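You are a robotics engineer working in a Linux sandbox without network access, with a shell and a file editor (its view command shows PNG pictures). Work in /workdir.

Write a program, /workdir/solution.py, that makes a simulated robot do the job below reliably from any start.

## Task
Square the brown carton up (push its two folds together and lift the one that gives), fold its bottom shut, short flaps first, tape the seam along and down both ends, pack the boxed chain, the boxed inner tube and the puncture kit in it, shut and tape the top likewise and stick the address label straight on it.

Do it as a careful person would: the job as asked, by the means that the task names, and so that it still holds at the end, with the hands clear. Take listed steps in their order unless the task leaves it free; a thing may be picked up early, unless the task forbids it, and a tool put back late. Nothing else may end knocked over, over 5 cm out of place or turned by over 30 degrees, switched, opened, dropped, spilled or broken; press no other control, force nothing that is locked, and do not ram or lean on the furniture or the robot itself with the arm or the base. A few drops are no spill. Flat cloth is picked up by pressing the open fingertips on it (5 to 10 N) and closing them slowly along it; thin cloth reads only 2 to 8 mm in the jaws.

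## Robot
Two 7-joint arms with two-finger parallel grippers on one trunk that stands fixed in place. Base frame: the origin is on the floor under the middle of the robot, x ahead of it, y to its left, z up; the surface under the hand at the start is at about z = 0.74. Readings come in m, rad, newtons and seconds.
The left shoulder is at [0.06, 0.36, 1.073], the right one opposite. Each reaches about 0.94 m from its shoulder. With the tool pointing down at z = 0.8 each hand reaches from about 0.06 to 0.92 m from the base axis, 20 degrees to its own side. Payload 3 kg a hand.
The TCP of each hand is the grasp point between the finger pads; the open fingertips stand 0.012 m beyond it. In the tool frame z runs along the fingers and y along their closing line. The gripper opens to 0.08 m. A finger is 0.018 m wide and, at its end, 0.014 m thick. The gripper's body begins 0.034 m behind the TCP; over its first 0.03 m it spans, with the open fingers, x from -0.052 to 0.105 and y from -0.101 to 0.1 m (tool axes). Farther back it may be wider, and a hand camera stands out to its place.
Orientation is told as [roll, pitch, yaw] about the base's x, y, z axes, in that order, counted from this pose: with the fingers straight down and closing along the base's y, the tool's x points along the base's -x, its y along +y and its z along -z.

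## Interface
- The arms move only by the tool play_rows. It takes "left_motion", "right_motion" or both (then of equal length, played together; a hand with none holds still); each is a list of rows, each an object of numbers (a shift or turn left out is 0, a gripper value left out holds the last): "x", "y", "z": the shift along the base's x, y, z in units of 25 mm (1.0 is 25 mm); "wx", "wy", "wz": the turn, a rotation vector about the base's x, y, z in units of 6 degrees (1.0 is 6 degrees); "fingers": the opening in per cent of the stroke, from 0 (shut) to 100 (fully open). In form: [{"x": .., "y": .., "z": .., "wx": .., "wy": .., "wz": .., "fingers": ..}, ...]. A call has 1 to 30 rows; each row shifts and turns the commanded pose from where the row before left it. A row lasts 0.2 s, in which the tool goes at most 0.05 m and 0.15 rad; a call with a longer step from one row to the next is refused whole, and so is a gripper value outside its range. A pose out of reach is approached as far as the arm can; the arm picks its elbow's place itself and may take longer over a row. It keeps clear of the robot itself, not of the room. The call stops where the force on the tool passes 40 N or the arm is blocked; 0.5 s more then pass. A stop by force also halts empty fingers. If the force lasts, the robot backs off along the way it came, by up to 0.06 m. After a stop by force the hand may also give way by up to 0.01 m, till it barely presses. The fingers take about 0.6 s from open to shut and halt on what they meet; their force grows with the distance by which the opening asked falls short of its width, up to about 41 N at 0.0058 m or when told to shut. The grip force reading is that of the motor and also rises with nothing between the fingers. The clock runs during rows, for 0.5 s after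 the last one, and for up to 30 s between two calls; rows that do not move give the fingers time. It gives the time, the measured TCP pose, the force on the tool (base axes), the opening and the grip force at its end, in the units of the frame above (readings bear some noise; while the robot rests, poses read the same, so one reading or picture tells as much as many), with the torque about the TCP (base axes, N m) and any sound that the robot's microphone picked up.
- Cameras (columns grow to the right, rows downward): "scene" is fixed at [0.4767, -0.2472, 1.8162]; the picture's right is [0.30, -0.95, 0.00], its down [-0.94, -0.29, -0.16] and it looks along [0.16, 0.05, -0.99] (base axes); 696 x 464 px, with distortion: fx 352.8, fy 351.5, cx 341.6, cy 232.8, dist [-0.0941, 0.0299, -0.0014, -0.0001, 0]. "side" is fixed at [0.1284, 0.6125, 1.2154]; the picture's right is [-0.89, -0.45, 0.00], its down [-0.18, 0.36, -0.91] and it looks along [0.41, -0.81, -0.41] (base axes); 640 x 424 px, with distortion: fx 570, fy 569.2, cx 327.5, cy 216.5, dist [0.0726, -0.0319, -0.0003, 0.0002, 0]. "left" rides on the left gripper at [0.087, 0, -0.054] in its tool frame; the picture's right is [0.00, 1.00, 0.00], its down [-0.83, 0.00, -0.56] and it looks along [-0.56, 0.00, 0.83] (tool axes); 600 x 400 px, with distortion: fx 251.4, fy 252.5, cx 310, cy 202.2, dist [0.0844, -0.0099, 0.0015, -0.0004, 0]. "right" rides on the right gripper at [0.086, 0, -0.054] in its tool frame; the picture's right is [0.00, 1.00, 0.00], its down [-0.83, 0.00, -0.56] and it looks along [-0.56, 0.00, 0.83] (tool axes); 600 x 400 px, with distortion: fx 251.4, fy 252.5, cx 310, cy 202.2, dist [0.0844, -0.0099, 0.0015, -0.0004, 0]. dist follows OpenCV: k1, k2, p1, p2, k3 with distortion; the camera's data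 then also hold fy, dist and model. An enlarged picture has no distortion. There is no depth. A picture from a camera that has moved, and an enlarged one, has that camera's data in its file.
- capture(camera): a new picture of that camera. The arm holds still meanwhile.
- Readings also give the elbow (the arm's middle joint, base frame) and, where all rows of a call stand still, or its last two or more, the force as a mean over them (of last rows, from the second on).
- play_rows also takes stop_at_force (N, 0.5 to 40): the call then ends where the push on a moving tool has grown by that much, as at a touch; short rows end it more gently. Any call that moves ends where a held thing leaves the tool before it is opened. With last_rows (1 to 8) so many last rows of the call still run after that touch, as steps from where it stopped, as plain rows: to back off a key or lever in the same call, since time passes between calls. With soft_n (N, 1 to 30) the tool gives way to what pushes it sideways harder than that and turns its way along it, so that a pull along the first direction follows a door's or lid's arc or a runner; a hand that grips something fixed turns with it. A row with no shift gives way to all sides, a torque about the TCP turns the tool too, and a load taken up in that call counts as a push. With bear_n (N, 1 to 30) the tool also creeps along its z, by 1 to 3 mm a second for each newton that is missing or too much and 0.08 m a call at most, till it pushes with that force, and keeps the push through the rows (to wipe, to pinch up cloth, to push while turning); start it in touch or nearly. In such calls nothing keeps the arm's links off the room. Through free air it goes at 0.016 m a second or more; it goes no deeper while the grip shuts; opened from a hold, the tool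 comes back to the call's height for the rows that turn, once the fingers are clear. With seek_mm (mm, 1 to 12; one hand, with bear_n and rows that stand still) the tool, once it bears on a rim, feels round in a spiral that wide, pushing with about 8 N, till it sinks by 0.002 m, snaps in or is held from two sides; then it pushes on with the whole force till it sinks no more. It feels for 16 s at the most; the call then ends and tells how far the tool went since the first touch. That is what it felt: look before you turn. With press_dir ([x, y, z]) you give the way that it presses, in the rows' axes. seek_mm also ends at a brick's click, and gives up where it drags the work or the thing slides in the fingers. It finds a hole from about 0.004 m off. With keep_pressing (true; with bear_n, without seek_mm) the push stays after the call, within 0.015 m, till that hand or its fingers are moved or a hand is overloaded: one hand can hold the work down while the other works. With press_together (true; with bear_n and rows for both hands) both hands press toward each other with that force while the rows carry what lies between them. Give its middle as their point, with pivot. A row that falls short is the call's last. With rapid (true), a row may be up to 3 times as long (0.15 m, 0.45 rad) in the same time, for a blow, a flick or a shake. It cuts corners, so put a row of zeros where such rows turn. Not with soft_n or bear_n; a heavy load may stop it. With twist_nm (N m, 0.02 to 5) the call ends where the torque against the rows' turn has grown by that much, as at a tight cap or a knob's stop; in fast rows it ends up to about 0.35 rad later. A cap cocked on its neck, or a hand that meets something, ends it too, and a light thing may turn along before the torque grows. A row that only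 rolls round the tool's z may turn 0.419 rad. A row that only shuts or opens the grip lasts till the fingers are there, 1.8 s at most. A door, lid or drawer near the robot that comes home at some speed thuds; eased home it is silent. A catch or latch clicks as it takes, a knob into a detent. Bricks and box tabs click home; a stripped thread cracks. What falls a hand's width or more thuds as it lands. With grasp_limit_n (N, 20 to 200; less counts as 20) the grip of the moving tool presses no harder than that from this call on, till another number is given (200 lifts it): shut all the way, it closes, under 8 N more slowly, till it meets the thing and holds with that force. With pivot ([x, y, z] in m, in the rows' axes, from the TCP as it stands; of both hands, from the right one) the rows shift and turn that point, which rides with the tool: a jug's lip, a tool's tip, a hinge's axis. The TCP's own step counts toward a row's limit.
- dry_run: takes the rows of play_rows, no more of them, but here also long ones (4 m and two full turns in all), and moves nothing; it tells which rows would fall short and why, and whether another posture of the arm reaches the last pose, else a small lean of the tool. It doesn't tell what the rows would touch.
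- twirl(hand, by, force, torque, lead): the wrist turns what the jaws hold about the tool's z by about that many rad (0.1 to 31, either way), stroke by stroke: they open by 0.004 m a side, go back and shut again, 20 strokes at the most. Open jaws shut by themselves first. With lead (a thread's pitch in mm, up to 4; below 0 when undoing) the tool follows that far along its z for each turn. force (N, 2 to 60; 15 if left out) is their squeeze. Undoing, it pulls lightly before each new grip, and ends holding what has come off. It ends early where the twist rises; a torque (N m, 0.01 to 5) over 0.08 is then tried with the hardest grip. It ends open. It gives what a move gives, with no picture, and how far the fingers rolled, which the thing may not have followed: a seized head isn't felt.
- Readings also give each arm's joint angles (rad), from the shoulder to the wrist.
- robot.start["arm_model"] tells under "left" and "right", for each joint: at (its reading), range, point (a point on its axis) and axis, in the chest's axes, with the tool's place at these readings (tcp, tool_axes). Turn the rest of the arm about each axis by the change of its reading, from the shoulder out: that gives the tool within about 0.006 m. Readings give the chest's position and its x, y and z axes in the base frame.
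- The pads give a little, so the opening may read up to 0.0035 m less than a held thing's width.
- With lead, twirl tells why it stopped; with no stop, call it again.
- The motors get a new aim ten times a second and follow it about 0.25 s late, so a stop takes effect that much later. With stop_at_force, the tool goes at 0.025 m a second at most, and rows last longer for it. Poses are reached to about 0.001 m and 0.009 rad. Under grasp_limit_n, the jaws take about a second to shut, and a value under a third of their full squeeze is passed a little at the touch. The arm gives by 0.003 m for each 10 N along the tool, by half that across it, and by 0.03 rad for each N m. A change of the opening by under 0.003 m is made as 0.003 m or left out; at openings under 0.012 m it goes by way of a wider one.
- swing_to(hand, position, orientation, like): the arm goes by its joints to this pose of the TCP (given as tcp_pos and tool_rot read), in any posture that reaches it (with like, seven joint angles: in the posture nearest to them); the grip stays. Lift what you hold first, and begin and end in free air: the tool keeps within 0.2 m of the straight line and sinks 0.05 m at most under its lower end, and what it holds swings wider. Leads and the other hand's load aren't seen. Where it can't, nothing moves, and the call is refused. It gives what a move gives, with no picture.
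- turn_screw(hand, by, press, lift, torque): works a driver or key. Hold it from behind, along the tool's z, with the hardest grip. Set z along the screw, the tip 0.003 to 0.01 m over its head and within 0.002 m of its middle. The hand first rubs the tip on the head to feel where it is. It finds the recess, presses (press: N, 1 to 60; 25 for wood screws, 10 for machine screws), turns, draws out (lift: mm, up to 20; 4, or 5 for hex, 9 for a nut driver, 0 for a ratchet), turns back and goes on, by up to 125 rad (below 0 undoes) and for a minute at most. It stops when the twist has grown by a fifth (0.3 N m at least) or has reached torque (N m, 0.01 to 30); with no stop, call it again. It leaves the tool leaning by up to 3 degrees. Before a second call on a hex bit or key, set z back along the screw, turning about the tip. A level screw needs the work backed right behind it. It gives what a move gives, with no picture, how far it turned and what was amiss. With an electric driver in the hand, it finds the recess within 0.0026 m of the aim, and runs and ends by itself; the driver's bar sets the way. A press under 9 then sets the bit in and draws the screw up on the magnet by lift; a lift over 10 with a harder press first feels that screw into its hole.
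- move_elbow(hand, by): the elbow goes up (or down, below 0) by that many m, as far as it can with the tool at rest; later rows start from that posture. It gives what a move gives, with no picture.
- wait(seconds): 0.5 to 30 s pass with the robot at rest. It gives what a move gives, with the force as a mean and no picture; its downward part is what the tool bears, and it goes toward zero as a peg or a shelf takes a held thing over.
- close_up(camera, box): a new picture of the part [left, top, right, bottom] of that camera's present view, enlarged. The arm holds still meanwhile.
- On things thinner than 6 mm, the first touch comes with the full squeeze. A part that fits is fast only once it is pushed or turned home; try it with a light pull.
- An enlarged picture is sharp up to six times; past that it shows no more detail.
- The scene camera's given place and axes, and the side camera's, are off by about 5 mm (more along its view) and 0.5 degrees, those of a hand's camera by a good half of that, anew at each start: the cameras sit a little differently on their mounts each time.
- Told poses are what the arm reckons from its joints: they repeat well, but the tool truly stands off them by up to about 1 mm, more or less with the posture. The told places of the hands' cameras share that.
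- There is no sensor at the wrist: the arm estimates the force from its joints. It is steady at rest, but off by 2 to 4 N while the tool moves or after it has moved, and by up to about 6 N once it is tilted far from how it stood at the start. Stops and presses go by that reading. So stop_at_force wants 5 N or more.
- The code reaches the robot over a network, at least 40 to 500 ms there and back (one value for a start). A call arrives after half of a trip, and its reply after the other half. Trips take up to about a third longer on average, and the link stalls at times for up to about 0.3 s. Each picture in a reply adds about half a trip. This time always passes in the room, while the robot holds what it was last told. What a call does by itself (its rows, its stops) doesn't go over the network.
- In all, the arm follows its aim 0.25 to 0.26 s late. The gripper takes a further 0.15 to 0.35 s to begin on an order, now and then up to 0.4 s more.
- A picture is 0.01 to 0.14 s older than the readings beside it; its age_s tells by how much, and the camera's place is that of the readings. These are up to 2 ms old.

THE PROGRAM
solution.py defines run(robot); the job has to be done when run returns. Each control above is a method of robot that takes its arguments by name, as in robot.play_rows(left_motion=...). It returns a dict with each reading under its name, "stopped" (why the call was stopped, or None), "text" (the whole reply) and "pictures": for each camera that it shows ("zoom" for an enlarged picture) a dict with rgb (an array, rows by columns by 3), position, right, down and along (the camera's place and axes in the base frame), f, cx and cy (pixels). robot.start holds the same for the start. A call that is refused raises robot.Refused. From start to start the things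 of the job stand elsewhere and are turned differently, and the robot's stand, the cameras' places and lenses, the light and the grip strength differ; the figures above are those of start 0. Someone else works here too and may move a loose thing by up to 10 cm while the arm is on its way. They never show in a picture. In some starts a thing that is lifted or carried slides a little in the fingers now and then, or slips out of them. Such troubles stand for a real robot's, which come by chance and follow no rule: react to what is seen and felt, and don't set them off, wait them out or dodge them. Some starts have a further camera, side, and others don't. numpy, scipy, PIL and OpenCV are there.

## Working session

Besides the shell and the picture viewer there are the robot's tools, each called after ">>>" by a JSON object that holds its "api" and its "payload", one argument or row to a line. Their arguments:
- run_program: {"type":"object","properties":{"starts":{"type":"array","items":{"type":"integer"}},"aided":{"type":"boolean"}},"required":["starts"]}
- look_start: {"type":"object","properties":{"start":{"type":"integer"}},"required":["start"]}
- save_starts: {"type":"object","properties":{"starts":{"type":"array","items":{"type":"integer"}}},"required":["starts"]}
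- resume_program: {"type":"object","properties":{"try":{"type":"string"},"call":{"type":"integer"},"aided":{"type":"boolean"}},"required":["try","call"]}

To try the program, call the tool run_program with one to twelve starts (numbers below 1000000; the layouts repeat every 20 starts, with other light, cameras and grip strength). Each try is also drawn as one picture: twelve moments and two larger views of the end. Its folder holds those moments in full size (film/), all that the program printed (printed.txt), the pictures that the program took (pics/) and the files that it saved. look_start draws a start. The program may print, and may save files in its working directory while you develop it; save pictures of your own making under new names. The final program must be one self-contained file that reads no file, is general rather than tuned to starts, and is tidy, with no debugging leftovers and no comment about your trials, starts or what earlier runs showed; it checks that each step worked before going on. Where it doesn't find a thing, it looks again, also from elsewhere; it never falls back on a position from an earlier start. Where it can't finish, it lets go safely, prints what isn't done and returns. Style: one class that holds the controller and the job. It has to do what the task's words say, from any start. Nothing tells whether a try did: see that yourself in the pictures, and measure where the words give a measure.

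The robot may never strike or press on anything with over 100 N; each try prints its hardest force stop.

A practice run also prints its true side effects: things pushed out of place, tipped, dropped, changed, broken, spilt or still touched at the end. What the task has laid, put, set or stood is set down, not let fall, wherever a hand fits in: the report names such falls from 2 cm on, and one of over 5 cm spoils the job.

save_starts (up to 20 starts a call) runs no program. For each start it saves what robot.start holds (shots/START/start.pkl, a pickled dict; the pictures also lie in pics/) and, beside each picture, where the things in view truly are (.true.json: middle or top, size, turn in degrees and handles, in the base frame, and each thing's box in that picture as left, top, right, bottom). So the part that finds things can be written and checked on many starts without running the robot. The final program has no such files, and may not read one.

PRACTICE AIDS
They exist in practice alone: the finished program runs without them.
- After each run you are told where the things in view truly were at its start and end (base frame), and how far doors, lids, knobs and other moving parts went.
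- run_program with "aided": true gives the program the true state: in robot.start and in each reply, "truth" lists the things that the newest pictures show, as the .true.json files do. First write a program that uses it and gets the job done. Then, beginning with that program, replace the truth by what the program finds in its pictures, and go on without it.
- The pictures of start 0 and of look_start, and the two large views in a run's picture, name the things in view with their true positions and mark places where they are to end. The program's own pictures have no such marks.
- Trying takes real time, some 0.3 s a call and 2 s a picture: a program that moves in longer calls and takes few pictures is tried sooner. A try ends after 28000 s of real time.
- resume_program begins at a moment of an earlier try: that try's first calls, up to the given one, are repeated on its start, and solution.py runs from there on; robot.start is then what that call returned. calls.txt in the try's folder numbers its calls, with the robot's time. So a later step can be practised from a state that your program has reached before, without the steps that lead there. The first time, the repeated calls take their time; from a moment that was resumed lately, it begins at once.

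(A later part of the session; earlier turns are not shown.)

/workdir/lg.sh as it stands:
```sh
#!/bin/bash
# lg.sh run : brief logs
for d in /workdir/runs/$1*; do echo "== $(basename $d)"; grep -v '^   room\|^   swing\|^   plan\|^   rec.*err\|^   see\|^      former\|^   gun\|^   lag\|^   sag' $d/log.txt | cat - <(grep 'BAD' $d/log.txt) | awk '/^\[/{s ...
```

>>> {"api": "run_program", "payload": {
  "starts": [105,201,206,207,210,212,213,214,216,218],
  "aided": true
}}

```text
start 105: the program ran to its end; ended at 1072 s after 434 calls; force stops 0; side effects: none; picture: runs/081_start105/film.png
truly, at the start (base frame, m): brown carton middle [0.452, -0.154, 0.742], turned -108.0 degrees; boxed chain middle [0.447, 0.174, 0.757], turned 6.0 degrees; brown carton inside top [0.414, -0.142, 0.818], turned -108.0 degrees; boxed inner tube middle [0.439, 0.253, 0.766], turned 6.0 degrees; puncture kit middle [0.455, 0.094, 0.756], turned 6.0 degrees; address label middle [0.68, -0.368, 0.815], turned -79.0 degrees; label feeder middle [0.705, -0.363, 0.777], turned -79.0 degrees; order tray middle [0.447, 0.174, 0.747], turned -84.0 degrees; brown carton back top flap middle [0.486, -0.323, 0.751], turned to 0.0 degrees (shut 90.0, open 0.0); folded orange t-shirt middle [0.71, 0.257, 0.771], turned -89.0 degrees; brown carton front top flap middle [0.532, -0.18, 0.742], turned to 0.0 degrees (shut 90.0, open 0.0); brown carton right top flap middle [0.472, -0.355, 0.744], turned to -0.0 degrees (shut 90.0, open 0.0); brown carton left top flap middle [0.539, -0.145, 0.748], turned to 0.0 degrees (shut 90.0, open 0.0); folded orange t-shirt middle [0.718, 0.262, 0.75], turned -91.0 degrees; brown carton back wall middle [0.406, -0.297, 0.751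], turned to 178.0 degrees (shut 90.0, open 0.0); brown carton right wall middle [0.395, -0.331, 0.744], turned to 2.0 degrees (shut 90.0, open 0.0)
truly, at the end (base frame, m): brown carton middle [0.64, -0.084, 0.787], turned -26.0 degrees; boxed chain middle [0.552, -0.127, 0.76], turned -117.0 degrees; brown carton inside top [0.607, -0.153, 0.748], turned -26.0 degrees; boxed inner tube middle [0.614, -0.152, 0.766], turned -117.0 degrees; puncture kit middle [0.612, -0.154, 0.8], turned -116.0 degrees; address label middle [0.591, -0.186, 0.835], turned -116.0 degrees; red tape gun middle [0.407, -0.565, 0.769], turned -86.0 degrees; order tray middle [0.447, 0.174, 0.747], turned -84.0 degrees
truly, parts that move: brown carton back top flap turns from 90 (shut) to 0 (open) degrees: 0 at the start, -131.9 to 90.3 on the way, 90.2 at the end; brown carton front top flap turns from 90 (shut) to 0 (open) degrees: 0 at the start, -132.3 to 90.3 on the way, 90.3 at the end; brown carton right top flap turns from 90 (shut) to 0 (open) degrees: -0 at the start, -0.3 to 132.2 on the way, 90 at the end; brown carton left top flap turns from 90 (shut) to 0 (open) degrees: 0 at the start, -0.1 to 129.1 on the way, 90 at the end; brown carton back wall turns from 90 (shut) to 0 (open) degrees: 178 at the start, 45 to 178 on the way, 91.7 at the end; brown carton right wall turns from 90 (shut) to 0 (open) degrees: 2 at the start, 2 to 135 on the way, 88.3 at the end; brown carton right bottom flap turns from 90 (shut) to 0 (open) degrees: -0 at the start, -0 to 153.1 on the way, 89.7 at the end; brown carton back bottom flap turns from 90 (shut) to 0 (open) degrees: 0 at the start, -1.9 to 90.2 on the way, 90 at the end
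The carton is packed, taped and labelled.

start 201: the program ran to its end; ended at 1088 s after 455 calls; force stops 0; side effects: none; picture: runs/081_start201/film.png
truly, at the start (base frame, m): brown carton middle [0.696, -0.069, 0.742], turned -117.0 degrees; boxed chain middle [0.638, 0.222, 0.757], turned -4.0 degrees; brown carton inside top [0.661, -0.051, 0.818], turned -117.0 degrees; boxed inner tube middle [0.644, 0.302, 0.766], turned -4.0 degrees; puncture kit middle [0.632, 0.142, 0.756], turned -4.0 degrees; address label middle [0.829, -0.34, 0.815], turned -96.0 degrees; brown carton right top flap middle [0.681, -0.271, 0.744], turned to -0.0 degrees (shut 90.0, open 0.0); brown carton right wall middle [0.61, -0.234, 0.744], turned to 2.0 degrees (shut 90.0, open 0.0); brown carton back top flap middle [0.701, -0.241, 0.751], turned to 0.0 degrees (shut 90.0, open 0.0); brown carton back wall middle [0.627, -0.202, 0.751], turned to 178.0 degrees (shut 90.0, open 0.0); brown carton right bottom flap middle [0.54, -0.197, 0.744], turned to -0.0 degrees (shut 90.0, open 0.0); red tape gun middle [0.623, -0.495, 0.769], turned -106.0 degrees; brown carton back bottom flap middle [0.552, -0.164, 0.751], turned to 0.0 degrees (shut 90.0, open 0.0); order tray middle [0.638, 0.222, 0.747], turned -94.0 degrees; label feeder middle [0.855, -0.342, 0.777], turned -96.0 degrees; brown carton front top flap middle [0.77, -0.108, 0.742], turned to 0.0 degrees (shut 90.0, open 0.0)
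truly, at the end (base frame, m): brown carton middle [0.645, -0.089, 0.787], turned -16.0 degrees; boxed chain middle [0.565, -0.149, 0.76], turned -106.0 degrees; brown carton inside top [0.624, -0.163, 0.748], turned -16.0 degrees; boxed inner tube middle [0.629, -0.164, 0.766], turned -107.0 degrees; puncture kit middle [0.629, -0.165, 0.8], turned -107.0 degrees; address label middle [0.612, -0.197, 0.835], turned -107.0 degrees; red tape gun middle [0.622, -0.496, 0.769], turned -106.0 degrees
truly, parts that move: brown carton right top flap turns from 90 (shut) to 0 (open) degrees: -0 at the start, -0.2 to 133.6 on the way, 89.9 at the end; brown carton right wall turns from 90 (shut) to 0 (open) degrees: 2 at the start, 2 to 135 on the way, 88.7 at the end; brown carton back top flap turns from 90 (shut) to 0 (open) degrees: 0 at the start, -131.6 to 90.3 on the way, 90.1 at the end; brown carton back wall turns from 90 (shut) to 0 (open) degrees: 178 at the start, 45 to 178 on the way, 91.3 at the end; brown carton right bottom flap turns from 90 (shut) to 0 (open) degrees: -0 at the start, -0 to 150 on the way, 89.7 at the end; brown carton back bottom flap turns from 90 (shut) to 0 (open) degrees: 0 at the start, -1.9 to 90.3 on the way, 90 at the end; brown carton front top flap turns from 90 (shut) to 0 (open) degrees: 0 at the start, -130.8 to 90.3 on the way, 90.2 at the end; brown carton left bottom flap turns from 90 (shut) to 0 (open) degrees: 0 at the start, 0 to 149.3 on the way, 89.7 at the end
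The carton is packed, taped and labelled.

start 206: the program ran to its end; ended at 1000 s after 391 calls; force stops 0; side effects: none; picture: runs/081_start206/film.png
truly, at the start (base frame, m): brown carton middle [0.645, -0.108, 0.742], turned -98.0 degrees; boxed chain middle [0.648, 0.16, 0.757], turned -4.0 degrees; brown carton inside top [0.606, -0.103, 0.818], turned -98.0 degrees; boxed inner tube middle [0.653, 0.24, 0.766], turned -4.0 degrees; puncture kit middle [0.642, 0.081, 0.756], turned -4.0 degrees; address label middle [0.838, -0.339, 0.815], turned -96.0 degrees; brown carton back bottom flap middle [0.541, -0.245, 0.751], turned to 0.0 degrees (shut 90.0, open 0.0); brown carton right bottom flap middle [0.54, -0.28, 0.744], turned to -0.0 degrees (shut 90.0, open 0.0); brown carton back wall middle [0.624, -0.257, 0.751], turned to 178.0 degrees (shut 90.0, open 0.0); brown carton front bottom flap middle [0.562, -0.096, 0.742], turned to 0.0 degrees (shut 90.0, open 0.0); order tray middle [0.648, 0.16, 0.747], turned -94.0 degrees; brown carton left bottom flap middle [0.571, -0.062, 0.748], turned to 0.0 degrees (shut 90.0, open 0.0); brown carton left wall middle [0.65, -0.073, 0.748], turned to 2.0 degrees (shut 90.0, open 0.0); brown carton back top flap middle [0.707, -0.268, 0.751], turned to 0.0 degrees (shut 90.0, open 0.0); brown carton front top flap middle [0.728, -0.12, 0.742], turned to 0.0 degrees (shut 90.0, open 0.0); brown carton left top flap middle [0.729, -0.084, 0.748], turned to 0.0 degrees (shut 90.0, open 0.0)
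truly, at the end (base frame, m): brown carton middle [0.627, -0.032, 0.787], turned -6.0 degrees; boxed chain middle [0.553, -0.104, 0.76], turned -96.0 degrees; brown carton inside top [0.619, -0.108, 0.748], turned -6.0 degrees; boxed inner tube middle [0.62, -0.107, 0.766], turned -97.0 degrees; puncture kit middle [0.619, -0.114, 0.8], turned -94.0 degrees; address label middle [0.614, -0.143, 0.835], turned -95.0 degrees; red tape gun middle [0.646, -0.535, 0.769], turned -87.0 degrees
truly, parts that move: brown carton back bottom flap turns from 90 (shut) to 0 (open) degrees: 0 at the start, -1.9 to 90.3 on the way, 90 at the end; brown carton right bottom flap turns from 90 (shut) to 0 (open) degrees: -0 at the start, -0 to 149.6 on the way, 89.7 at the end; brown carton back wall turns from 90 (shut) to 0 (open) degrees: 178 at the start, 45 to 178 on the way, 91.7 at the end; brown carton front bottom flap turns from 90 (shut) to 0 (open) degrees: 0 at the start, 0 to 90.3 on the way, 90 at the end; brown carton left bottom flap turns from 90 (shut) to 0 (open) degrees: 0 at the start, 0 to 149 on the way, 89.7 at the end; brown carton left wall turns from 90 (shut) to 0 (open) degrees: 2 at the start, 2 to 135 on the way, 88.3 at the end; brown carton back top flap turns from 90 (shut) to 0 (open) degrees: 0 at the start, -131 to 90.2 on the way, 90 at the end; brown carton front top flap turns from 90 (shut) to 0 (open) degrees: 0 at the start, -131.8 to 90.3 on the way, 90.2 at the end
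The carton is packed, taped and labelled.

start 207: the program ran to its end; ended at 974 s after 392 calls; force stops 0; side effects: none; picture: runs/081_start207/film.png
truly, at the start (base frame, m): brown carton middle [0.705, -0.182, 0.742], turned -96.0 degrees; boxed chain middle [0.637, 0.103, 0.757], turned 2.0 degrees; brown carton inside top [0.665, -0.178, 0.818], turned -96.0 degrees; boxed inner tube middle [0.634, 0.183, 0.766], turned 2.0 degrees; puncture kit middle [0.639, 0.023, 0.756], turned 2.0 degrees; address label middle [0.856, -0.407, 0.815], turned -91.0 degrees; order tray middle [0.637, 0.103, 0.747], turned -88.0 degrees; brown carton back bottom flap middle [0.606, -0.322, 0.751], turned to 0.0 degrees (shut 90.0, open 0.0); brown carton right bottom flap middle [0.606, -0.358, 0.744], turned to -0.0 degrees (shut 90.0, open 0.0); brown carton front bottom flap middle [0.621, -0.173, 0.742], turned to 0.0 degrees (shut 90.0, open 0.0); brown carton left bottom flap middle [0.629, -0.139, 0.748], turned to 0.0 degrees (shut 90.0, open 0.0); brown carton back wall middle [0.689, -0.331, 0.751], turned to 178.0 degrees (shut 90.0, open 0.0); brown carton right wall middle [0.686, -0.366, 0.744], turned to 2.0 degrees (shut 90.0, open 0.0); brown carton left wall middle [0.708, -0.147, 0.748], turned to 2.0 degrees (shut 90.0, open 0.0); brown carton back top flap middle [0.773, -0.34, 0.751], turned to 0.0 degrees (shut 90.0, open 0.0)
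truly, at the end (base frame, m): brown carton middle [0.641, -0.181, 0.787], turned -21.0 degrees; boxed chain middle [0.557, -0.229, 0.76], turned -111.0 degrees; brown carton inside top [0.613, -0.253, 0.748], turned -21.0 degrees; boxed inner tube middle [0.618, -0.254, 0.766], turned -111.0 degrees; puncture kit middle [0.619, -0.253, 0.8], turned 68.0 degrees; address label middle [0.598, -0.285, 0.835], turned -111.0 degrees; red tape gun middle [0.632, -0.598, 0.769], turned -79.0 degrees
truly, parts that move: brown carton back bottom flap turns from 90 (shut) to 0 (open) degrees: 0 at the start, -1.9 to 90.3 on the way, 90 at the end; brown carton right bottom flap turns from 90 (shut) to 0 (open) degrees: -0 at the start, -0 to 149.8 on the way, 89.7 at the end; brown carton front bottom flap turns from 90 (shut) to 0 (open) degrees: 0 at the start, 0 to 90.3 on the way, 90 at the end; brown carton left bottom flap turns from 90 (shut) to 0 (open) degrees: 0 at the start, 0 to 149.3 on the way, 89.7 at the end; brown carton back wall turns from 90 (shut) to 0 (open) degrees: 178 at the start, 45 to 178 on the way, 91.5 at the end; brown carton right wall turns from 90 (shut) to 0 (open) degrees: 2 at the start, 2 to 135 on the way, 88.5 at the end; brown carton left wall turns from 90 (shut) to 0 (open) degrees: 2 at the start, 2 to 135 on the way, 88.5 at the end; brown carton back top flap turns from 90 (shut) to 0 (open) degrees: 0 at the start, -130.5 to 90.1 on the way, 90 at the end
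The carton is packed, taped and labelled.

start 210: the program ran to its end; ended at 1144 s after 452 calls; force stops 0; side effects: none; picture: runs/081_start210/film.png
truly, at the start (base frame, m): brown carton middle [0.633, -0.061, 0.742], turned -70.0 degrees; boxed chain middle [0.592, 0.245, 0.757], turned 1.0 degrees; brown carton inside top [0.596, -0.074, 0.819], turned -70.0 degrees; boxed inner tube middle [0.591, 0.325, 0.766], turned 1.0 degrees; puncture kit middle [0.594, 0.165, 0.756], turned 1.0 degrees; address label middle [0.797, -0.349, 0.815], turned -97.0 degrees; brown carton back wall middle [0.684, -0.202, 0.751], turned to 178.0 degrees (shut 90.0, open 0.0); brown carton back bottom flap middle [0.605, -0.23, 0.751], turned to 0.3 degrees (shut 90.0, open 0.0); brown carton right wall middle [0.696, -0.235, 0.744], turned to 2.0 degrees (shut 90.0, open 0.0); brown carton right bottom flap middle [0.621, -0.262, 0.744], turned to -0.0 degrees (shut 90.0, open 0.0); brown carton back top flap middle [0.763, -0.173, 0.751], turned to 0.0 degrees (shut 90.0, open 0.0); brown carton right top flap middle [0.771, -0.208, 0.744], turned to -0.0 degrees (shut 90.0, open 0.0); label feeder middle [0.823, -0.353, 0.777], turned -97.0 degrees; brown carton front bottom flap middle [0.554, -0.089, 0.742], turned to 0.0 degrees (shut 90.0, open 0.0); brown carton left wall middle [0.621, -0.028, 0.749], turned to 2.0 degrees (shut 90.0, open 0.0); brown carton left bottom flap middle [0.546, -0.055, 0.749], turned to 0.0 degrees (shut 90.0, open 0.0)
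truly, at the end (base frame, m): brown carton middle [0.65, 0.054, 0.787], turned -5.0 degrees; boxed chain middle [0.58, -0.017, 0.76], turned -97.0 degrees; brown carton inside top [0.643, -0.023, 0.748], turned -5.0 degrees; boxed inner tube middle [0.647, -0.021, 0.766], turned -97.0 degrees; puncture kit middle [0.645, -0.02, 0.8], turned -96.0 degrees; address label middle [0.64, -0.06, 0.835], turned -96.0 degrees; red tape gun middle [0.601, -0.486, 0.769], turned -103.0 degrees; order tray middle [0.592, 0.245, 0.747], turned -89.0 degrees
truly, parts that move: brown carton back wall turns from 90 (shut) to 0 (open) degrees: 178 at the start, 45 to 178 on the way, 91.4 at the end; brown carton back bottom flap turns from 90 (shut) to 0 (open) degrees: 0.3 at the start, -1.9 to 90.3 on the way, 90 at the end; brown carton right wall turns from 90 (shut) to 0 (open) degrees: 2 at the start, 2 to 135 on the way, 88.6 at the end; brown carton right bottom flap turns from 90 (shut) to 0 (open) degrees: -0 at the start, -0 to 151.7 on the way, 89.7 at the end; brown carton back top flap turns from 90 (shut) to 0 (open) degrees: 0 at the start, -129.7 to 90.3 on the way, 90.1 at the end; brown carton right top flap turns from 90 (shut) to 0 (open) degrees: -0 at the start, -0 to 131.8 on the way, 89.9 at the end; brown carton front bottom flap turns from 90 (shut) to 0 (open) degrees: 0 at the start, 0 to 90.3 on the way, 90 at the end; brown carton left wall turns from 90 (shut) to 0 (open) degrees: 2 at the start, 2 to 135 on the way, 88.6 at the end
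The carton is packed, taped and labelled.

start 212: the program ran to its end; ended at 956 s after 400 calls; force stops 0; side effects: none; picture: runs/081_start212/film.png
truly, at the start (base frame, m): boxed chain middle [0.448, 0.166, 0.757], turned -8.0 degrees; brown carton inside top [0.431, -0.121, 0.818], turned -86.0 degrees; boxed inner tube middle [0.459, 0.245, 0.766], turned -8.0 degrees; puncture kit middle [0.437, 0.086, 0.756], turned -8.0 degrees; address label middle [0.668, -0.347, 0.815], turned -93.0 degrees; brown carton back wall middle [0.48, -0.268, 0.751], turned to 178.0 degrees (shut 90.0, open 0.0); folded orange t-shirt middle [0.71, 0.257, 0.771], turned -89.0 degrees; brown carton back bottom flap middle [0.396, -0.273, 0.751], turned to 0.0 degrees (shut 90.0, open 0.0); brown carton right wall middle [0.482, -0.303, 0.744], turned to 2.0 degrees (shut 90.0, open 0.0); brown carton back top flap middle [0.564, -0.263, 0.751], turned to 0.0 degrees (shut 90.0, open 0.0); brown carton right bottom flap middle [0.402, -0.308, 0.744], turned to -0.0 degrees (shut 90.0, open 0.0); brown carton right top flap middle [0.562, -0.298, 0.744], turned to -0.0 degrees (shut 90.0, open 0.0); folded orange t-shirt middle [0.718, 0.262, 0.75], turned -91.0 degrees; brown carton front bottom flap middle [0.387, -0.123, 0.742], turned to 0.0 degrees (shut 90.0, open 0.0); brown carton left wall middle [0.468, -0.083, 0.748], turned to 2.0 degrees (shut 90.0, open 0.0); brown carton front top flap middle [0.554, -0.113, 0.742], turned to 0.0 degrees (shut 90.0, open 0.0)
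truly, at the end (base frame, m): brown carton middle [0.64, -0.084, 0.787], turned -26.0 degrees; boxed chain middle [0.55, -0.126, 0.76], turned -117.0 degrees; brown carton inside top [0.606, -0.153, 0.748], turned -26.0 degrees; boxed inner tube middle [0.612, -0.152, 0.766], turned -116.0 degrees; puncture kit middle [0.61, -0.154, 0.8], turned -117.0 degrees; address label middle [0.59, -0.186, 0.835], turned -117.0 degrees; red tape gun middle [0.417, -0.564, 0.769], turned -98.0 degrees; order tray middle [0.448, 0.166, 0.747], turned -98.0 degrees
truly, parts that move: brown carton back wall turns from 90 (shut) to 0 (open) degrees: 178 at the start, 45.1 to 178 on the way, 91.8 at the end; brown carton back bottom flap turns from 90 (shut) to 0 (open) degrees: 0 at the start, -1.9 to 90.3 on the way, 90 at the end; brown carton right wall turns from 90 (shut) to 0 (open) degrees: 2 at the start, 2 to 134.9 on the way, 88.2 at the end; brown carton back top flap turns from 90 (shut) to 0 (open) degrees: 0 at the start, -131.9 to 90.3 on the way, 90.2 at the end; brown carton right bottom flap turns from 90 (shut) to 0 (open) degrees: -0 at the start, -0 to 150.8 on the way, 89.7 at the end; brown carton right top flap turns from 90 (shut) to 0 (open) degrees: -0 at the start, -0.3 to 132.3 on the way, 90 at the end; brown carton front bottom flap turns from 90 (shut) to 0 (open) degrees: 0 at the start, 0 to 90.3 on the way, 90 at the end; brown carton left wall turns from 90 (shut) to 0 (open) degrees: 2 at the start, 2 to 134.9 on the way, 88.2 at the end
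The carton is packed, taped and labelled.

start 213: the program ran to its end; ended at 935 s after 360 calls; force stops 0; side effects: none; picture: runs/081_start213/film.png
truly, at the start (base frame, m): brown carton middle [0.564, -0.147, 0.742], turned -89.0 degrees; boxed chain middle [0.539, 0.123, 0.757], turned -9.0 degrees; brown carton inside top [0.524, -0.148, 0.818], turned -89.0 degrees; boxed inner tube middle [0.551, 0.202, 0.766], turned -9.0 degrees; puncture kit middle [0.527, 0.044, 0.756], turned -9.0 degrees; address label middle [0.774, -0.429, 0.815], turned -81.0 degrees; order tray middle [0.539, 0.123, 0.747], turned -99.0 degrees; brown carton back bottom flap middle [0.483, -0.298, 0.751], turned to 0.0 degrees (shut 90.0, open 0.0); brown carton back wall middle [0.567, -0.297, 0.751], turned to 178.0 degrees (shut 90.0, open 0.0); brown carton right bottom flap middle [0.487, -0.333, 0.744], turned to -0.0 degrees (shut 90.0, open 0.0); brown carton right wall middle [0.567, -0.332, 0.744], turned to 2.0 degrees (shut 90.0, open 0.0); brown carton front bottom flap middle [0.48, -0.148, 0.742], turned to 0.0 degrees (shut 90.0, open 0.0); brown carton left bottom flap middle [0.483, -0.113, 0.748], turned to 0.0 degrees (shut 90.0, open 0.0); brown carton back top flap middle [0.65, -0.295, 0.751], turned to 0.0 degrees (shut 90.0, open 0.0); brown carton left wall middle [0.563, -0.112, 0.748], turned to 2.0 degrees (shut 90.0, open 0.0); brown carton right top flap middle [0.647, -0.33, 0.744], turned to -0.0 degrees (shut 90.0, open 0.0)
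truly, at the end (base frame, m): brown carton middle [0.689, -0.15, 0.787], turned -25.0 degrees; boxed chain middle [0.597, -0.193, 0.76], turned 65.0 degrees; brown carton inside top [0.656, -0.22, 0.748], turned -25.0 degrees; boxed inner tube middle [0.662, -0.221, 0.766], turned -115.0 degrees; puncture kit middle [0.658, -0.221, 0.8], turned 65.0 degrees; address label middle [0.642, -0.252, 0.835], turned -115.0 degrees; red tape gun middle [0.539, -0.605, 0.769], turned -76.0 degrees
truly, parts that move: brown carton back bottom flap turns from 90 (shut) to 0 (open) degrees: 0 at the start, -1.9 to 90.4 on the way, 90 at the end; brown carton back wall turns from 90 (shut) to 0 (open) degrees: 178 at the start, 45 to 178 on the way, 91.5 at the end; brown carton right bottom flap turns from 90 (shut) to 0 (open) degrees: -0 at the start, -0 to 150.8 on the way, 89.7 at the end; brown carton right wall turns from 90 (shut) to 0 (open) degrees: 2 at the start, 2 to 135 on the way, 88.5 at the end; brown carton front bottom flap turns from 90 (shut) to 0 (open) degrees: 0 at the start, 0 to 90.3 on the way, 90 at the end; brown carton left bottom flap turns from 90 (shut) to 0 (open) degrees: 0 at the start, 0 to 148 on the way, 89.7 at the end; brown carton back top flap turns from 90 (shut) to 0 (open) degrees: 0 at the start, -130.5 to 90.3 on the way, 90.2 at the end; brown carton left wall turns from 90 (shut) to 0 (open) degrees: 2 at the start, 2 to 135 on the way, 88.5 at the end
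The carton is packed, taped and labelled.

start 214: the program ran to its end; ended at 1052 s after 379 calls; force stops 0; side effects: none; picture: runs/081_start214/film.png
truly, at the start (base frame, m): brown carton middle [0.569, -0.099, 0.742], turned -86.0 degrees; boxed chain middle [0.553, 0.209, 0.757], turned 4.0 degrees; brown carton inside top [0.53, -0.102, 0.819], turned -86.0 degrees; boxed inner tube middle [0.547, 0.289, 0.766], turned 4.0 degrees; puncture kit middle [0.56, 0.129, 0.756], turned 4.0 degrees; address label middle [0.744, -0.305, 0.815], turned -98.0 degrees; brown carton back wall middle [0.579, -0.249, 0.751], turned to 178.0 degrees (shut 90.0, open 0.0); brown carton back bottom flap middle [0.495, -0.254, 0.751], turned to 0.0 degrees (shut 90.0, open 0.0); brown carton right bottom flap middle [0.501, -0.289, 0.744], turned to -0.0 degrees (shut 90.0, open 0.0); brown carton back top flap middle [0.663, -0.244, 0.751], turned to 0.0 degrees (shut 90.0, open 0.0); brown carton right top flap middle [0.661, -0.279, 0.744], turned to 0.0 degrees (shut 90.0, open 0.0); label feeder middle [0.769, -0.309, 0.777], turned -98.0 degrees; brown carton front bottom flap middle [0.486, -0.105, 0.742], turned to 0.0 degrees (shut 90.0, open 0.0); red tape gun middle [0.543, -0.515, 0.769], turned -98.0 degrees; brown carton front top flap middle [0.653, -0.094, 0.742], turned to 0.0 degrees (shut 90.0, open 0.0); brown carton left wall middle [0.567, -0.064, 0.749], turned to 2.0 degrees (shut 90.0, open 0.0)
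truly, at the end (base frame, m): brown carton middle [0.633, 0.013, 0.787], turned -4.0 degrees; boxed chain middle [0.564, -0.059, 0.76], turned -96.0 degrees; brown carton inside top [0.627, -0.063, 0.748], turned -4.0 degrees; boxed inner tube middle [0.633, -0.063, 0.766], turned -96.0 degrees; puncture kit middle [0.629, -0.062, 0.8], turned -96.0 degrees; address label middle [0.623, -0.1, 0.835], turned -93.0 degrees; red tape gun middle [0.542, -0.52, 0.769], turned -99.0 degrees; order tray middle [0.553, 0.209, 0.747], turned -86.0 degrees
truly, parts that move: brown carton back wall turns from 90 (shut) to 0 (open) degrees: 178 at the start, 45 to 178 on the way, 91.3 at the end; brown carton back bottom flap turns from 90 (shut) to 0 (open) degrees: 0 at the start, -1.9 to 90.3 on the way, 90 at the end; brown carton right bottom flap turns from 90 (shut) to 0 (open) degrees: -0 at the start, -0 to 150.5 on the way, 89.7 at the end; brown carton back top flap turns from 90 (shut) to 0 (open) degrees: 0 at the start, -130.7 to 90.3 on the way, 90.2 at the end; brown carton right top flap turns from 90 (shut) to 0 (open) degrees: 0 at the start, -0.3 to 129.5 on the way, 90 at the end; brown carton front bottom flap turns from 90 (shut) to 0 (open) degrees: 0 at the start, 0 to 90.3 on the way, 90 at the end; brown carton front top flap turns from 90 (shut) to 0 (open) degrees: 0 at the start, -132.4 to 90.3 on the way, 90.3 at the end; brown carton left wall turns from 90 (shut) to 0 (open) degrees: 2 at the start, 2 to 135 on the way, 88.7 at the end
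The carton is packed, taped and labelled.

start 216: the program ran to its end; ended at 959 s after 372 calls; force stops 0; side effects: none; picture: runs/081_start216/film.png
truly, at the start (base frame, m): brown carton middle [0.466, -0.153, 0.742], turned -86.0 degrees; boxed chain middle [0.478, 0.116, 0.757], turned -2.0 degrees; brown carton inside top [0.427, -0.155, 0.818], turned -86.0 degrees; boxed inner tube middle [0.48, 0.196, 0.766], turned -2.0 degrees; puncture kit middle [0.475, 0.036, 0.756], turned -2.0 degrees; address label middle [0.699, -0.442, 0.815], turned -70.0 degrees; brown carton back top flap middle [0.56, -0.296, 0.751], turned to 0.0 degrees (shut 90.0, open 0.0); label feeder middle [0.724, -0.433, 0.777], turned -70.0 degrees; order tray middle [0.478, 0.116, 0.747], turned -92.0 degrees; brown carton back wall middle [0.477, -0.302, 0.751], turned to 178.0 degrees (shut 90.0, open 0.0); brown carton back bottom flap middle [0.393, -0.308, 0.751], turned to 0.0 degrees (shut 90.0, open 0.0); brown carton left top flap middle [0.544, -0.112, 0.748], turned to 0.0 degrees (shut 90.0, open 0.0); brown carton left wall middle [0.464, -0.117, 0.748], turned to 2.0 degrees (shut 90.0, open 0.0); brown carton front top flap middle [0.55, -0.147, 0.742], turned to 0.0 degrees (shut 90.0, open 0.0); red tape gun middle [0.478, -0.62, 0.769], turned -108.0 degrees; folded orange t-shirt middle [0.76, 0.207, 0.771], turned -89.0 degrees
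truly, at the end (base frame, m): brown carton middle [0.677, -0.076, 0.787], turned -26.0 degrees; boxed chain middle [0.588, -0.121, 0.76], turned 63.0 degrees; brown carton inside top [0.644, -0.145, 0.748], turned -26.0 degrees; boxed inner tube middle [0.649, -0.147, 0.766], turned -117.0 degrees; puncture kit middle [0.648, -0.145, 0.8], turned -116.0 degrees; address label middle [0.629, -0.176, 0.835], turned -117.0 degrees; red tape gun middle [0.477, -0.623, 0.769], turned -109.0 degrees; order tray middle [0.478, 0.116, 0.747], turned -92.0 degrees
truly, parts that move: brown carton back top flap turns from 90 (shut) to 0 (open) degrees: 0 at the start, -130.6 to 90.3 on the way, 90.2 at the end; brown carton back wall turns from 90 (shut) to 0 (open) degrees: 178 at the start, 45 to 178 on the way, 91.7 at the end; brown carton back bottom flap turns from 90 (shut) to 0 (open) degrees: 0 at the start, -1.9 to 90.3 on the way, 90 at the end; brown carton left top flap turns from 90 (shut) to 0 (open) degrees: 0 at the start, -0.4 to 128.8 on the way, 90 at the end; brown carton left wall turns from 90 (shut) to 0 (open) degrees: 2 at the start, 2 to 135 on the way, 88.3 at the end; brown carton front top flap turns from 90 (shut) to 0 (open) degrees: 0 at the start, -131.6 to 90.3 on the way, 90.3 at the end; brown carton right top flap turns from 90 (shut) to 0 (open) degrees: -0 at the start, -0.5 to 131.2 on the way, 90 at the end; brown carton right wall turns from 90 (shut) to 0 (open) degrees: 2 at the start, 2 to 135 on the way, 88.3 at the end
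The carton is packed, taped and labelled.

start 218: the program ran to its end; ended at 982 s after 365 calls; force stops 0; side effects: none; picture: runs/081_start218/film.png
truly, at the start (base frame, m): brown carton middle [0.52, -0.026, 0.742], turned -85.0 degrees; boxed chain middle [0.491, 0.268, 0.757], turned 9.0 degrees; brown carton inside top [0.48, -0.029, 0.818], turned -85.0 degrees; boxed inner tube middle [0.479, 0.347, 0.766], turned 9.0 degrees; puncture kit middle [0.503, 0.189, 0.756], turned 9.0 degrees; address label middle [0.715, -0.259, 0.815], turned -114.0 degrees; brown carton back wall middle [0.533, -0.175, 0.751], turned to 178.0 degrees (shut 90.0, open 0.0); brown carton back top flap middle [0.616, -0.168, 0.751], turned to 0.0 degrees (shut 90.0, open 0.0); brown carton right top flap middle [0.615, -0.203, 0.744], turned to -0.0 degrees (shut 90.0, open 0.0); brown carton right wall middle [0.536, -0.21, 0.744], turned to 2.0 degrees (shut 90.0, open 0.0); brown carton back bottom flap middle [0.449, -0.182, 0.751], turned to 0.0 degrees (shut 90.0, open 0.0); brown carton right bottom flap middle [0.456, -0.217, 0.744], turned to -0.0 degrees (shut 90.0, open 0.0); brown carton front top flap middle [0.603, -0.019, 0.742], turned to 0.0 degrees (shut 90.0, open 0.0); label feeder middle [0.739, -0.27, 0.777], turned -114.0 degrees; folded orange t-shirt middle [0.76, 0.357, 0.771], turned -89.0 degrees; brown carton left top flap middle [0.596, 0.016, 0.748], turned to 0.0 degrees (shut 90.0, open 0.0)
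truly, at the end (base frame, m): brown carton middle [0.674, 0.016, 0.787], turned -29.0 degrees; boxed chain middle [0.581, -0.022, 0.76], turned -120.0 degrees; brown carton inside top [0.636, -0.051, 0.748], turned -29.0 degrees; boxed inner tube middle [0.638, -0.052, 0.766], turned -120.0 degrees; puncture kit middle [0.641, -0.052, 0.8], turned -121.0 degrees; address label middle [0.618, -0.084, 0.835], turned -120.0 degrees; red tape gun middle [0.471, -0.46, 0.769], turned -102.0 degrees; order tray middle [0.491, 0.268, 0.747], turned -81.0 degrees
truly, parts that move: brown carton back wall turns from 90 (shut) to 0 (open) degrees: 178 at the start, 45 to 178 on the way, 91.6 at the end; brown carton back top flap turns from 90 (shut) to 0 (open) degrees: 0 at the start, -132.5 to 90.3 on the way, 90.2 at the end; brown carton right top flap turns from 90 (shut) to 0 (open) degrees: -0 at the start, -0.1 to 132.8 on the way, 90 at the end; brown carton right wall turns from 90 (shut) to 0 (open) degrees: 2 at the start, 2 to 135 on the way, 88.4 at the end; brown carton back bottom flap turns from 90 (shut) to 0 (open) degrees: 0 at the start, -1.9 to 90.3 on the way, 90 at the end; brown carton right bottom flap turns from 90 (shut) to 0 (open) degrees: -0 at the start, -0 to 150.9 on the way, 89.7 at the end; brown carton front top flap turns from 90 (shut) to 0 (open) degrees: 0 at the start, -131.7 to 90.3 on the way, 90.3 at the end; brown carton left top flap turns from 90 (shut) to 0 (open) degrees: 0 at the start, 0 to 129.4 on the way, 90 at the end
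The carton is packed, taped and labelled.
```

```bash
cd /workdir; ./lg.sh 081 170 | grep -v "packed True\|tape True\|\] label (\|~moved boxed.*0.7[67][0-9]\] y-\?[0-9][0-9]\|~moved punc.*0.8"
```

```text
== 081_start105
[6] text 145 travel: right row 3: joint 4 at its end (1 is at the shoulder); short by 0.021 m and 0.122 rad)
[10] SLIDE 214 boxed chain [-2.9 0.3 10.3 52. ] -> [-4.7 -0.2 18.3 51.7] yaw -95.0 tilt 28
[11] SLIDE 240 boxed inner tube [-4.5 0.2 20.3 44.2] -> [-6.1 -0.5 28.1 43.9] yaw -96.0 tilt 1
[11] stop call 243 put_in: stopped in row 5 (left hand): the force on the tool changed by as much as was asked; the commanded pose now lies on the row's line
[12] ~moved puncture kit [0.455, 0.094, 0.756] y6.0 -> [0.462, 0.153, 0.756] y-3.0 t0 call 268
[12] ~moved puncture kit [0.462, 0.153, 0.756] y-3.0 -> [0.464, 0.171, 0.756] y-3.0 t0 call 269
[12] NOT staying puncture kit
[17] REFUSED play_rows the controller broke the call off; the robot may have moved
[17] FAIL the controller broke the call off; the robot may have moved ['__call__:1774', 'f:1890', 'stick_label:1684', 'travel:680', 'move:607', 'call:1779', 'call:553', '
[17] REFUSED play_rows the controller broke the call off; the robot may have moved
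[17] FAIL the controller broke the call off; the robot may have moved ['__call__:1774', 'f:1890', 'stick_label:1684', 'travel:680', 'move:607', 'call:1779', 'call:553', '
[17] REFUSED play_rows the controller broke the call off; the robot may have moved
[17] FAIL the controller broke the call off; the robot may have moved ['__call__:1774', 'f:1890', 'stick_label:1684', 'travel:680', 'move:607', 'call:1779', 'call:553', '
[17] END call 431 t1071 real 9076
[17] see[92] inverted r0.018 (0.644,-0.079,-4.5) [92 92 53 36 0] q0.31 dguess [ 0 -1 0] | err [-0.7 0.3 0.5] true [92. 89. 53. 51. -2.] BAD 7s
== 081_start201
[5] text 148 travel: right row 5: the arm is stretched; short by 0.013 m and 0.017 rad)
[10] stop call 201 step: stopped in row 4 (right hand): the held thing left the tool; the commanded pose is now the measured one
[10] FAIL stopped in row 4 (right hand): the held thing left the tool; the commanded pose is now the ['__call__:1774', 'f:1890', 'pack:1612', 'put_in:1622', 'take:1398', 
[10] packed False (array([-66., 288., 17.]), 179, 0)
[14] ~moved boxed chain [0.569, -0.135, 0.76] y-105.0 -> [0.565, -0.152, 0.76] y-105.0 t0 call 305
[15] FAIL the gun hangs on the near edge ['__call__:1774', 'f:1890', 'tape:1541', 'run_tape:1518', 'round_near_edge:1482']
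[15] tape False seam 0.56 [0.03 0.02 0.02 0.79 0.79 0.75]
[17] END call 455 t1088 real 1783
== 081_start206
[17] END call 391 t1000 real 1666
== 081_start207
[17] text 361 travel: right row 16: the arm is stretched; short by 0.021 m and 0.122 rad)
[17] END call 392 t974 real 1659
== 081_start210
[7] FAIL the carton did not turn ['__call__:1774', 'f:1890', 'turn_onto_end:1572', 'tumble:1292']
[11] ~moved boxed inner tube [0.591, 0.325, 0.766] y1.0 -> [0.582, 0.266, 0.766] y0.0 t0 call 255
[11] NOT staying boxed inner tube
[14] ~moved boxed chain [0.561, -0.118, 0.76] y-115.0 -> [0.556, -0.135, 0.76] y-115.0 t0 call 320
[15] ~moved red tape gun [0.6, -0.49, 0.965] y-102.0 -> [0.596, -0.461, 0.769] y-102.0 t0 call 367
[15] stop call 367 travel: stopped in row 5 (right hand): the held thing left the tool; the commanded pose is now the measured one
[15] text 367 travel: heard: thud
[15] FAIL stopped in row 5 (right hand): the held thing left the tool; the commanded pose is now the ['__call__:1774', 'f:1890', 'tape:1541', 'run_tape:1528', 'put_down:1
[16] ~moved boxed chain [0.558, -0.132, 0.76] y-115.0 -> [0.585, -0.017, 0.76] y-95.0 t0 call 397
[17] END call 452 t1144 real 1779
[17] see[173] on end r0.018 (0.617,-0.072,-2.9) [90 90 90 90 0] q0.16 dguess [-18 -17 1] | err [-146. -0. 3.4] true [nan nan nan nan -3.] BAD 9s
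[17] see[173] on end r0.13 (0.700,-0.179,1.3) [90 90 90 90 0] q0.18 dguess [ 65 -124 5] | err [ -63. -107. 7.6] true [nan nan nan nan -3.] BAD 4s
== 081_start212
[5] text 149 travel: right row 5: the arm is stretched; short by 0.009 m and 0.017 rad)
[17] REFUSED play_rows the controller broke the call off; the robot may have moved
[17] FAIL the controller broke the call off; the robot may have moved ['__call__:1774', 'f:1890', 'stick_label:1684', 'travel:680', 'move:607', 'call:1779', 'call:553', '
[17] END call 399 t956 real 3682
[17] see[102] inverted r0.018 (0.652,-0.091,-5.0) [92 92 34 52 0] q0.28 dguess [-1 1 0] | err [-0.1 2.3 -0. ] true [91. 90. 53. 52. -2.] BAD 5s
== 081_start213
[11] stop call 232 put_in: stopped in row 5 (right hand): the force on the tool changed by as much as was asked; the commanded pose now lies on the row's lin
[17] END call 360 t934 real 1783
[17] see[95] inverted r0.018 (0.625,-0.124,-2.0) [92 92 53 36 0] q0.36 dguess [ 0 -3 -1] | err [ 1. -1. -1.] true [91. 89. 52. 52. -1.] BAD 6s
== 081_start214
[14] ~moved boxed chain [0.445, -0.129, 0.76] y-106.0 -> [0.442, -0.147, 0.76] y-105.0 t0 call 276
[17] END call 379 t1052 real 1895
== 081_start216
[17] REFUSED play_rows the controller broke the call off; the robot may have moved
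[17] FAIL the controller broke the call off; the robot may have moved ['__call__:1774', 'f:1890', 'stick_label:1684', 'travel:680', 'move:607', 'call:1779', 'call:553', '
[17] END call 371 t959 real 3522
[17] see[85] inverted r0.018 (0.596,-0.123,10.4) [92 92 36 52 0] q0.33 dguess [ 4 -1 -1] | err [2.6 0.2 0.4] true [91. 90. 52. 52. -2.] BAD 5s
== 081_start218
[17] ~moved boxed chain [0.592, -0.027, 0.76] y-116.0 -> [0.581, -0.022, 0.76] y-120.0 t0 call 349
[17] END call 365 t982 real 1606
[17] see[56] lying r0.018 (0.512,-0.113,-12.9) [ 0 0 0 0 -9] q0.23 dguess [ 5 16 0] | err [2.7 9. 0.1] true [nan nan nan nan -2.] BAD 8s
[17] see[56] lying r0.13 (0.512,-0.115,-13.1) [ 0 0 0 0 -9] q0.23 dguess [ 5 15 -1] | err [ 2.8 7.4 -0.1] true [nan nan nan nan -2.] BAD 22s
```

```bash
cd /workdir && ls && ls runs 2>/dev/null | tail -30; cat lg.sh; grep -n "def stick_label" -A95 src/e_job.py
```

```text
build.py
cal.py
cur_start
e.tmp
e1.py
e2.py
e_new.py
e_old.py
exp.py
exp_gun.py
exp_lab.py
exp_sq.py
exp_t2.py
exp_tape.py
ikmap.py
kin.py
lay.py
lg.sh
lib.py
m.py
mem.py
mk.sh
mont.py
off.py
p1.txt
p2.txt
pics
plan_test.py
pt2.py
pv.py
runs
shots
solution.py
src
start0
sub.py
t.py
t_in.py
t_sag.py
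tilt.py
tq.py
v
ve.py
vis.py
vstat.py
vt.py
vt1.py
vv.py
vw.py
z.sh
075_start100
075_start102
075_start103
075_start104
075_start105
075_start108
075_start109
075_start111
075_start115
075_start117
076_start105
077_start105
078_start105
078_start125
079_start105
079_start20
079_start33
080_start105
080_start20
080_start33
081_start105
081_start201
081_start206
081_start207
081_start210
081_start212
081_start213
081_start214
081_start216
081_start218
#!/bin/bash
# lg.sh run : brief logs
for d in /workdir/runs/$1*; do echo "== $(basename $d)"; grep -v '^   room\|^   swing\|^   plan\|^   rec.*err\|^   see\|^      former\|^   gun\|^   lag\|^   sag' $d/log.txt | cat - <(grep 'BAD' $d/log.txt) | awk '/^\[/{s=$1; next} {print s,$0}' | sed 's/  */ /g' | cut -c1-${2:-210}; done
589:    def stick_label(self, attempt):
590-        top, label = HINGE["upright"] + BOARD / 2, self.find_label() if attempt else None
591-        if label is None:
592-            self.lay_label()
593-            label = self.find_label()
594-        if label is None:
595-            raise Failure("the label does not lie on the carton")
596-        dabs = [{"right": (vec(x, 0, top + z), down(0), 0.03)}
597-                for x in (0.04, 0, -0.04) for z in (0.022, 0.0095, 0.0095, 0.022)]
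598-        self.travel(key_at(label, dabs[0]) | parked("left"), ceiling=0.13)
599-        self.move(dabs[1:], label, 0.006)
600-        label = self.find_label()
601-        if label is None or abs(wrap(label[2] - self.place[2], 0, 180)) > 8:
602-            raise Failure("the label is not straight on the carton")
603-        self.travel(parked("left") | parked("right"))
604-
605-    def let_go(self):
606-        """Put down what the hands hold and take them clear of the work."""
607-        anyhow = functools.partial(contextlib.suppress, Failure, self.robot.Refused)
608-        self.aim = {hand: self.pose(hand) for hand in SIDE}
609-        for hand in SIDE:
610-            if self.gap(hand) < 0.01:
611-                self.unload(hand)
612-            for _ in range(3):
613-                if hand in self.load:
614-                    with anyhow():
615-                        self.put_down(hand, self.things[self.load[hand][0]])
616-            if hand in self.load:
617-                with anyhow():
618-                    self.step({hand: Z * (TABLE - self.pose(hand)[0][2])}, slack=0.1, stop_at_force=6)
619-            if hand in self.load or self.gap(hand) < 0.03:
620-                self.unload(hand)
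621-                self.grip([hand], min(STROKE, self.gap(hand) + 0.025))
622-        for _ in range(3):
623-            with anyhow():
624-                self.step({hand: self.pose(hand)[1] @ vec(0.01, 0, -0.015) + Z * 0.01 for hand in SIDE}, slack=0.1)
625-                return self.travel(parked("left") | parked("right"), ceiling=CEILING["inverted"], slack=0.1)
626-
627-    def steps(self):
628-        return [("find the things", self.survey),
629-                ("square the carton up", self.square_up),
630-                ("stand it on its top", self.stand_up),
631-                ("fold the short bottom flaps", self.fold_short_flaps),
632-                ("fold the long bottom flaps", self.fold_long_bottom_flaps),
633-                ("tape the bottom", self.tape),
634-                ("put the tape gun aside", self.return_gun),
635-                ("turn it onto its end", self.turn_onto_end),
636-                ("turn it upright", self.turn_upright),
637-                ("open the top", self.splay),
638-                *((f"pack the {name}", functools.partial(self.pack, name)) for name in GOODS),
639-                ("fold the short top flaps", self.fold_short_flaps),
640-                ("fold the long top flaps", self.fold_long_top_flaps),
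641-                ("tape the top", self.tape),
642-                ("put the tape gun back", self.return_gun),
643-                ("stick the label on", self.stick_label)]
644-
645-    def perform(self, step):
646-        """Do a step; after a failure, take the hands clear, look again and try anew, twice with more effort."""
647-        for attempt in range(ATTEMPTS):
648-            try:
649-                return step(min(attempt, 2))
650-            except (Failure, self.robot.Refused):
651-                self.let_go()
652-                if attempt == ATTEMPTS - 1:
653-                    raise
654-                if self.stance in HINGE and not self.former and min(self.angles[2:4]) < 90:
655-                    self.find_carton(0, 1, 2, 3)
656-                elif self.stance != FLAT:
657-                    self.find_carton()
658-
659-    def run(self):
660-        steps = self.steps()
661-        for number, (what, step) in enumerate(steps):
662-            try:
663-                self.perform(step)
664-            except (Failure, self.robot.Refused) as trouble:
665-                if step != self.return_gun:
666-                    print(f"Stopped, since {trouble}. Not done: " + "; ".join(rest for rest, _ in steps[number:]) + ".")
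667-                    return
668-                print(f"Not done, since {trouble}: {what}.")
669-        print("The carton is packed, taped and labelled.")
670-
671-
672-def run(robot):
673-    CartonPacker(robot).run()
```

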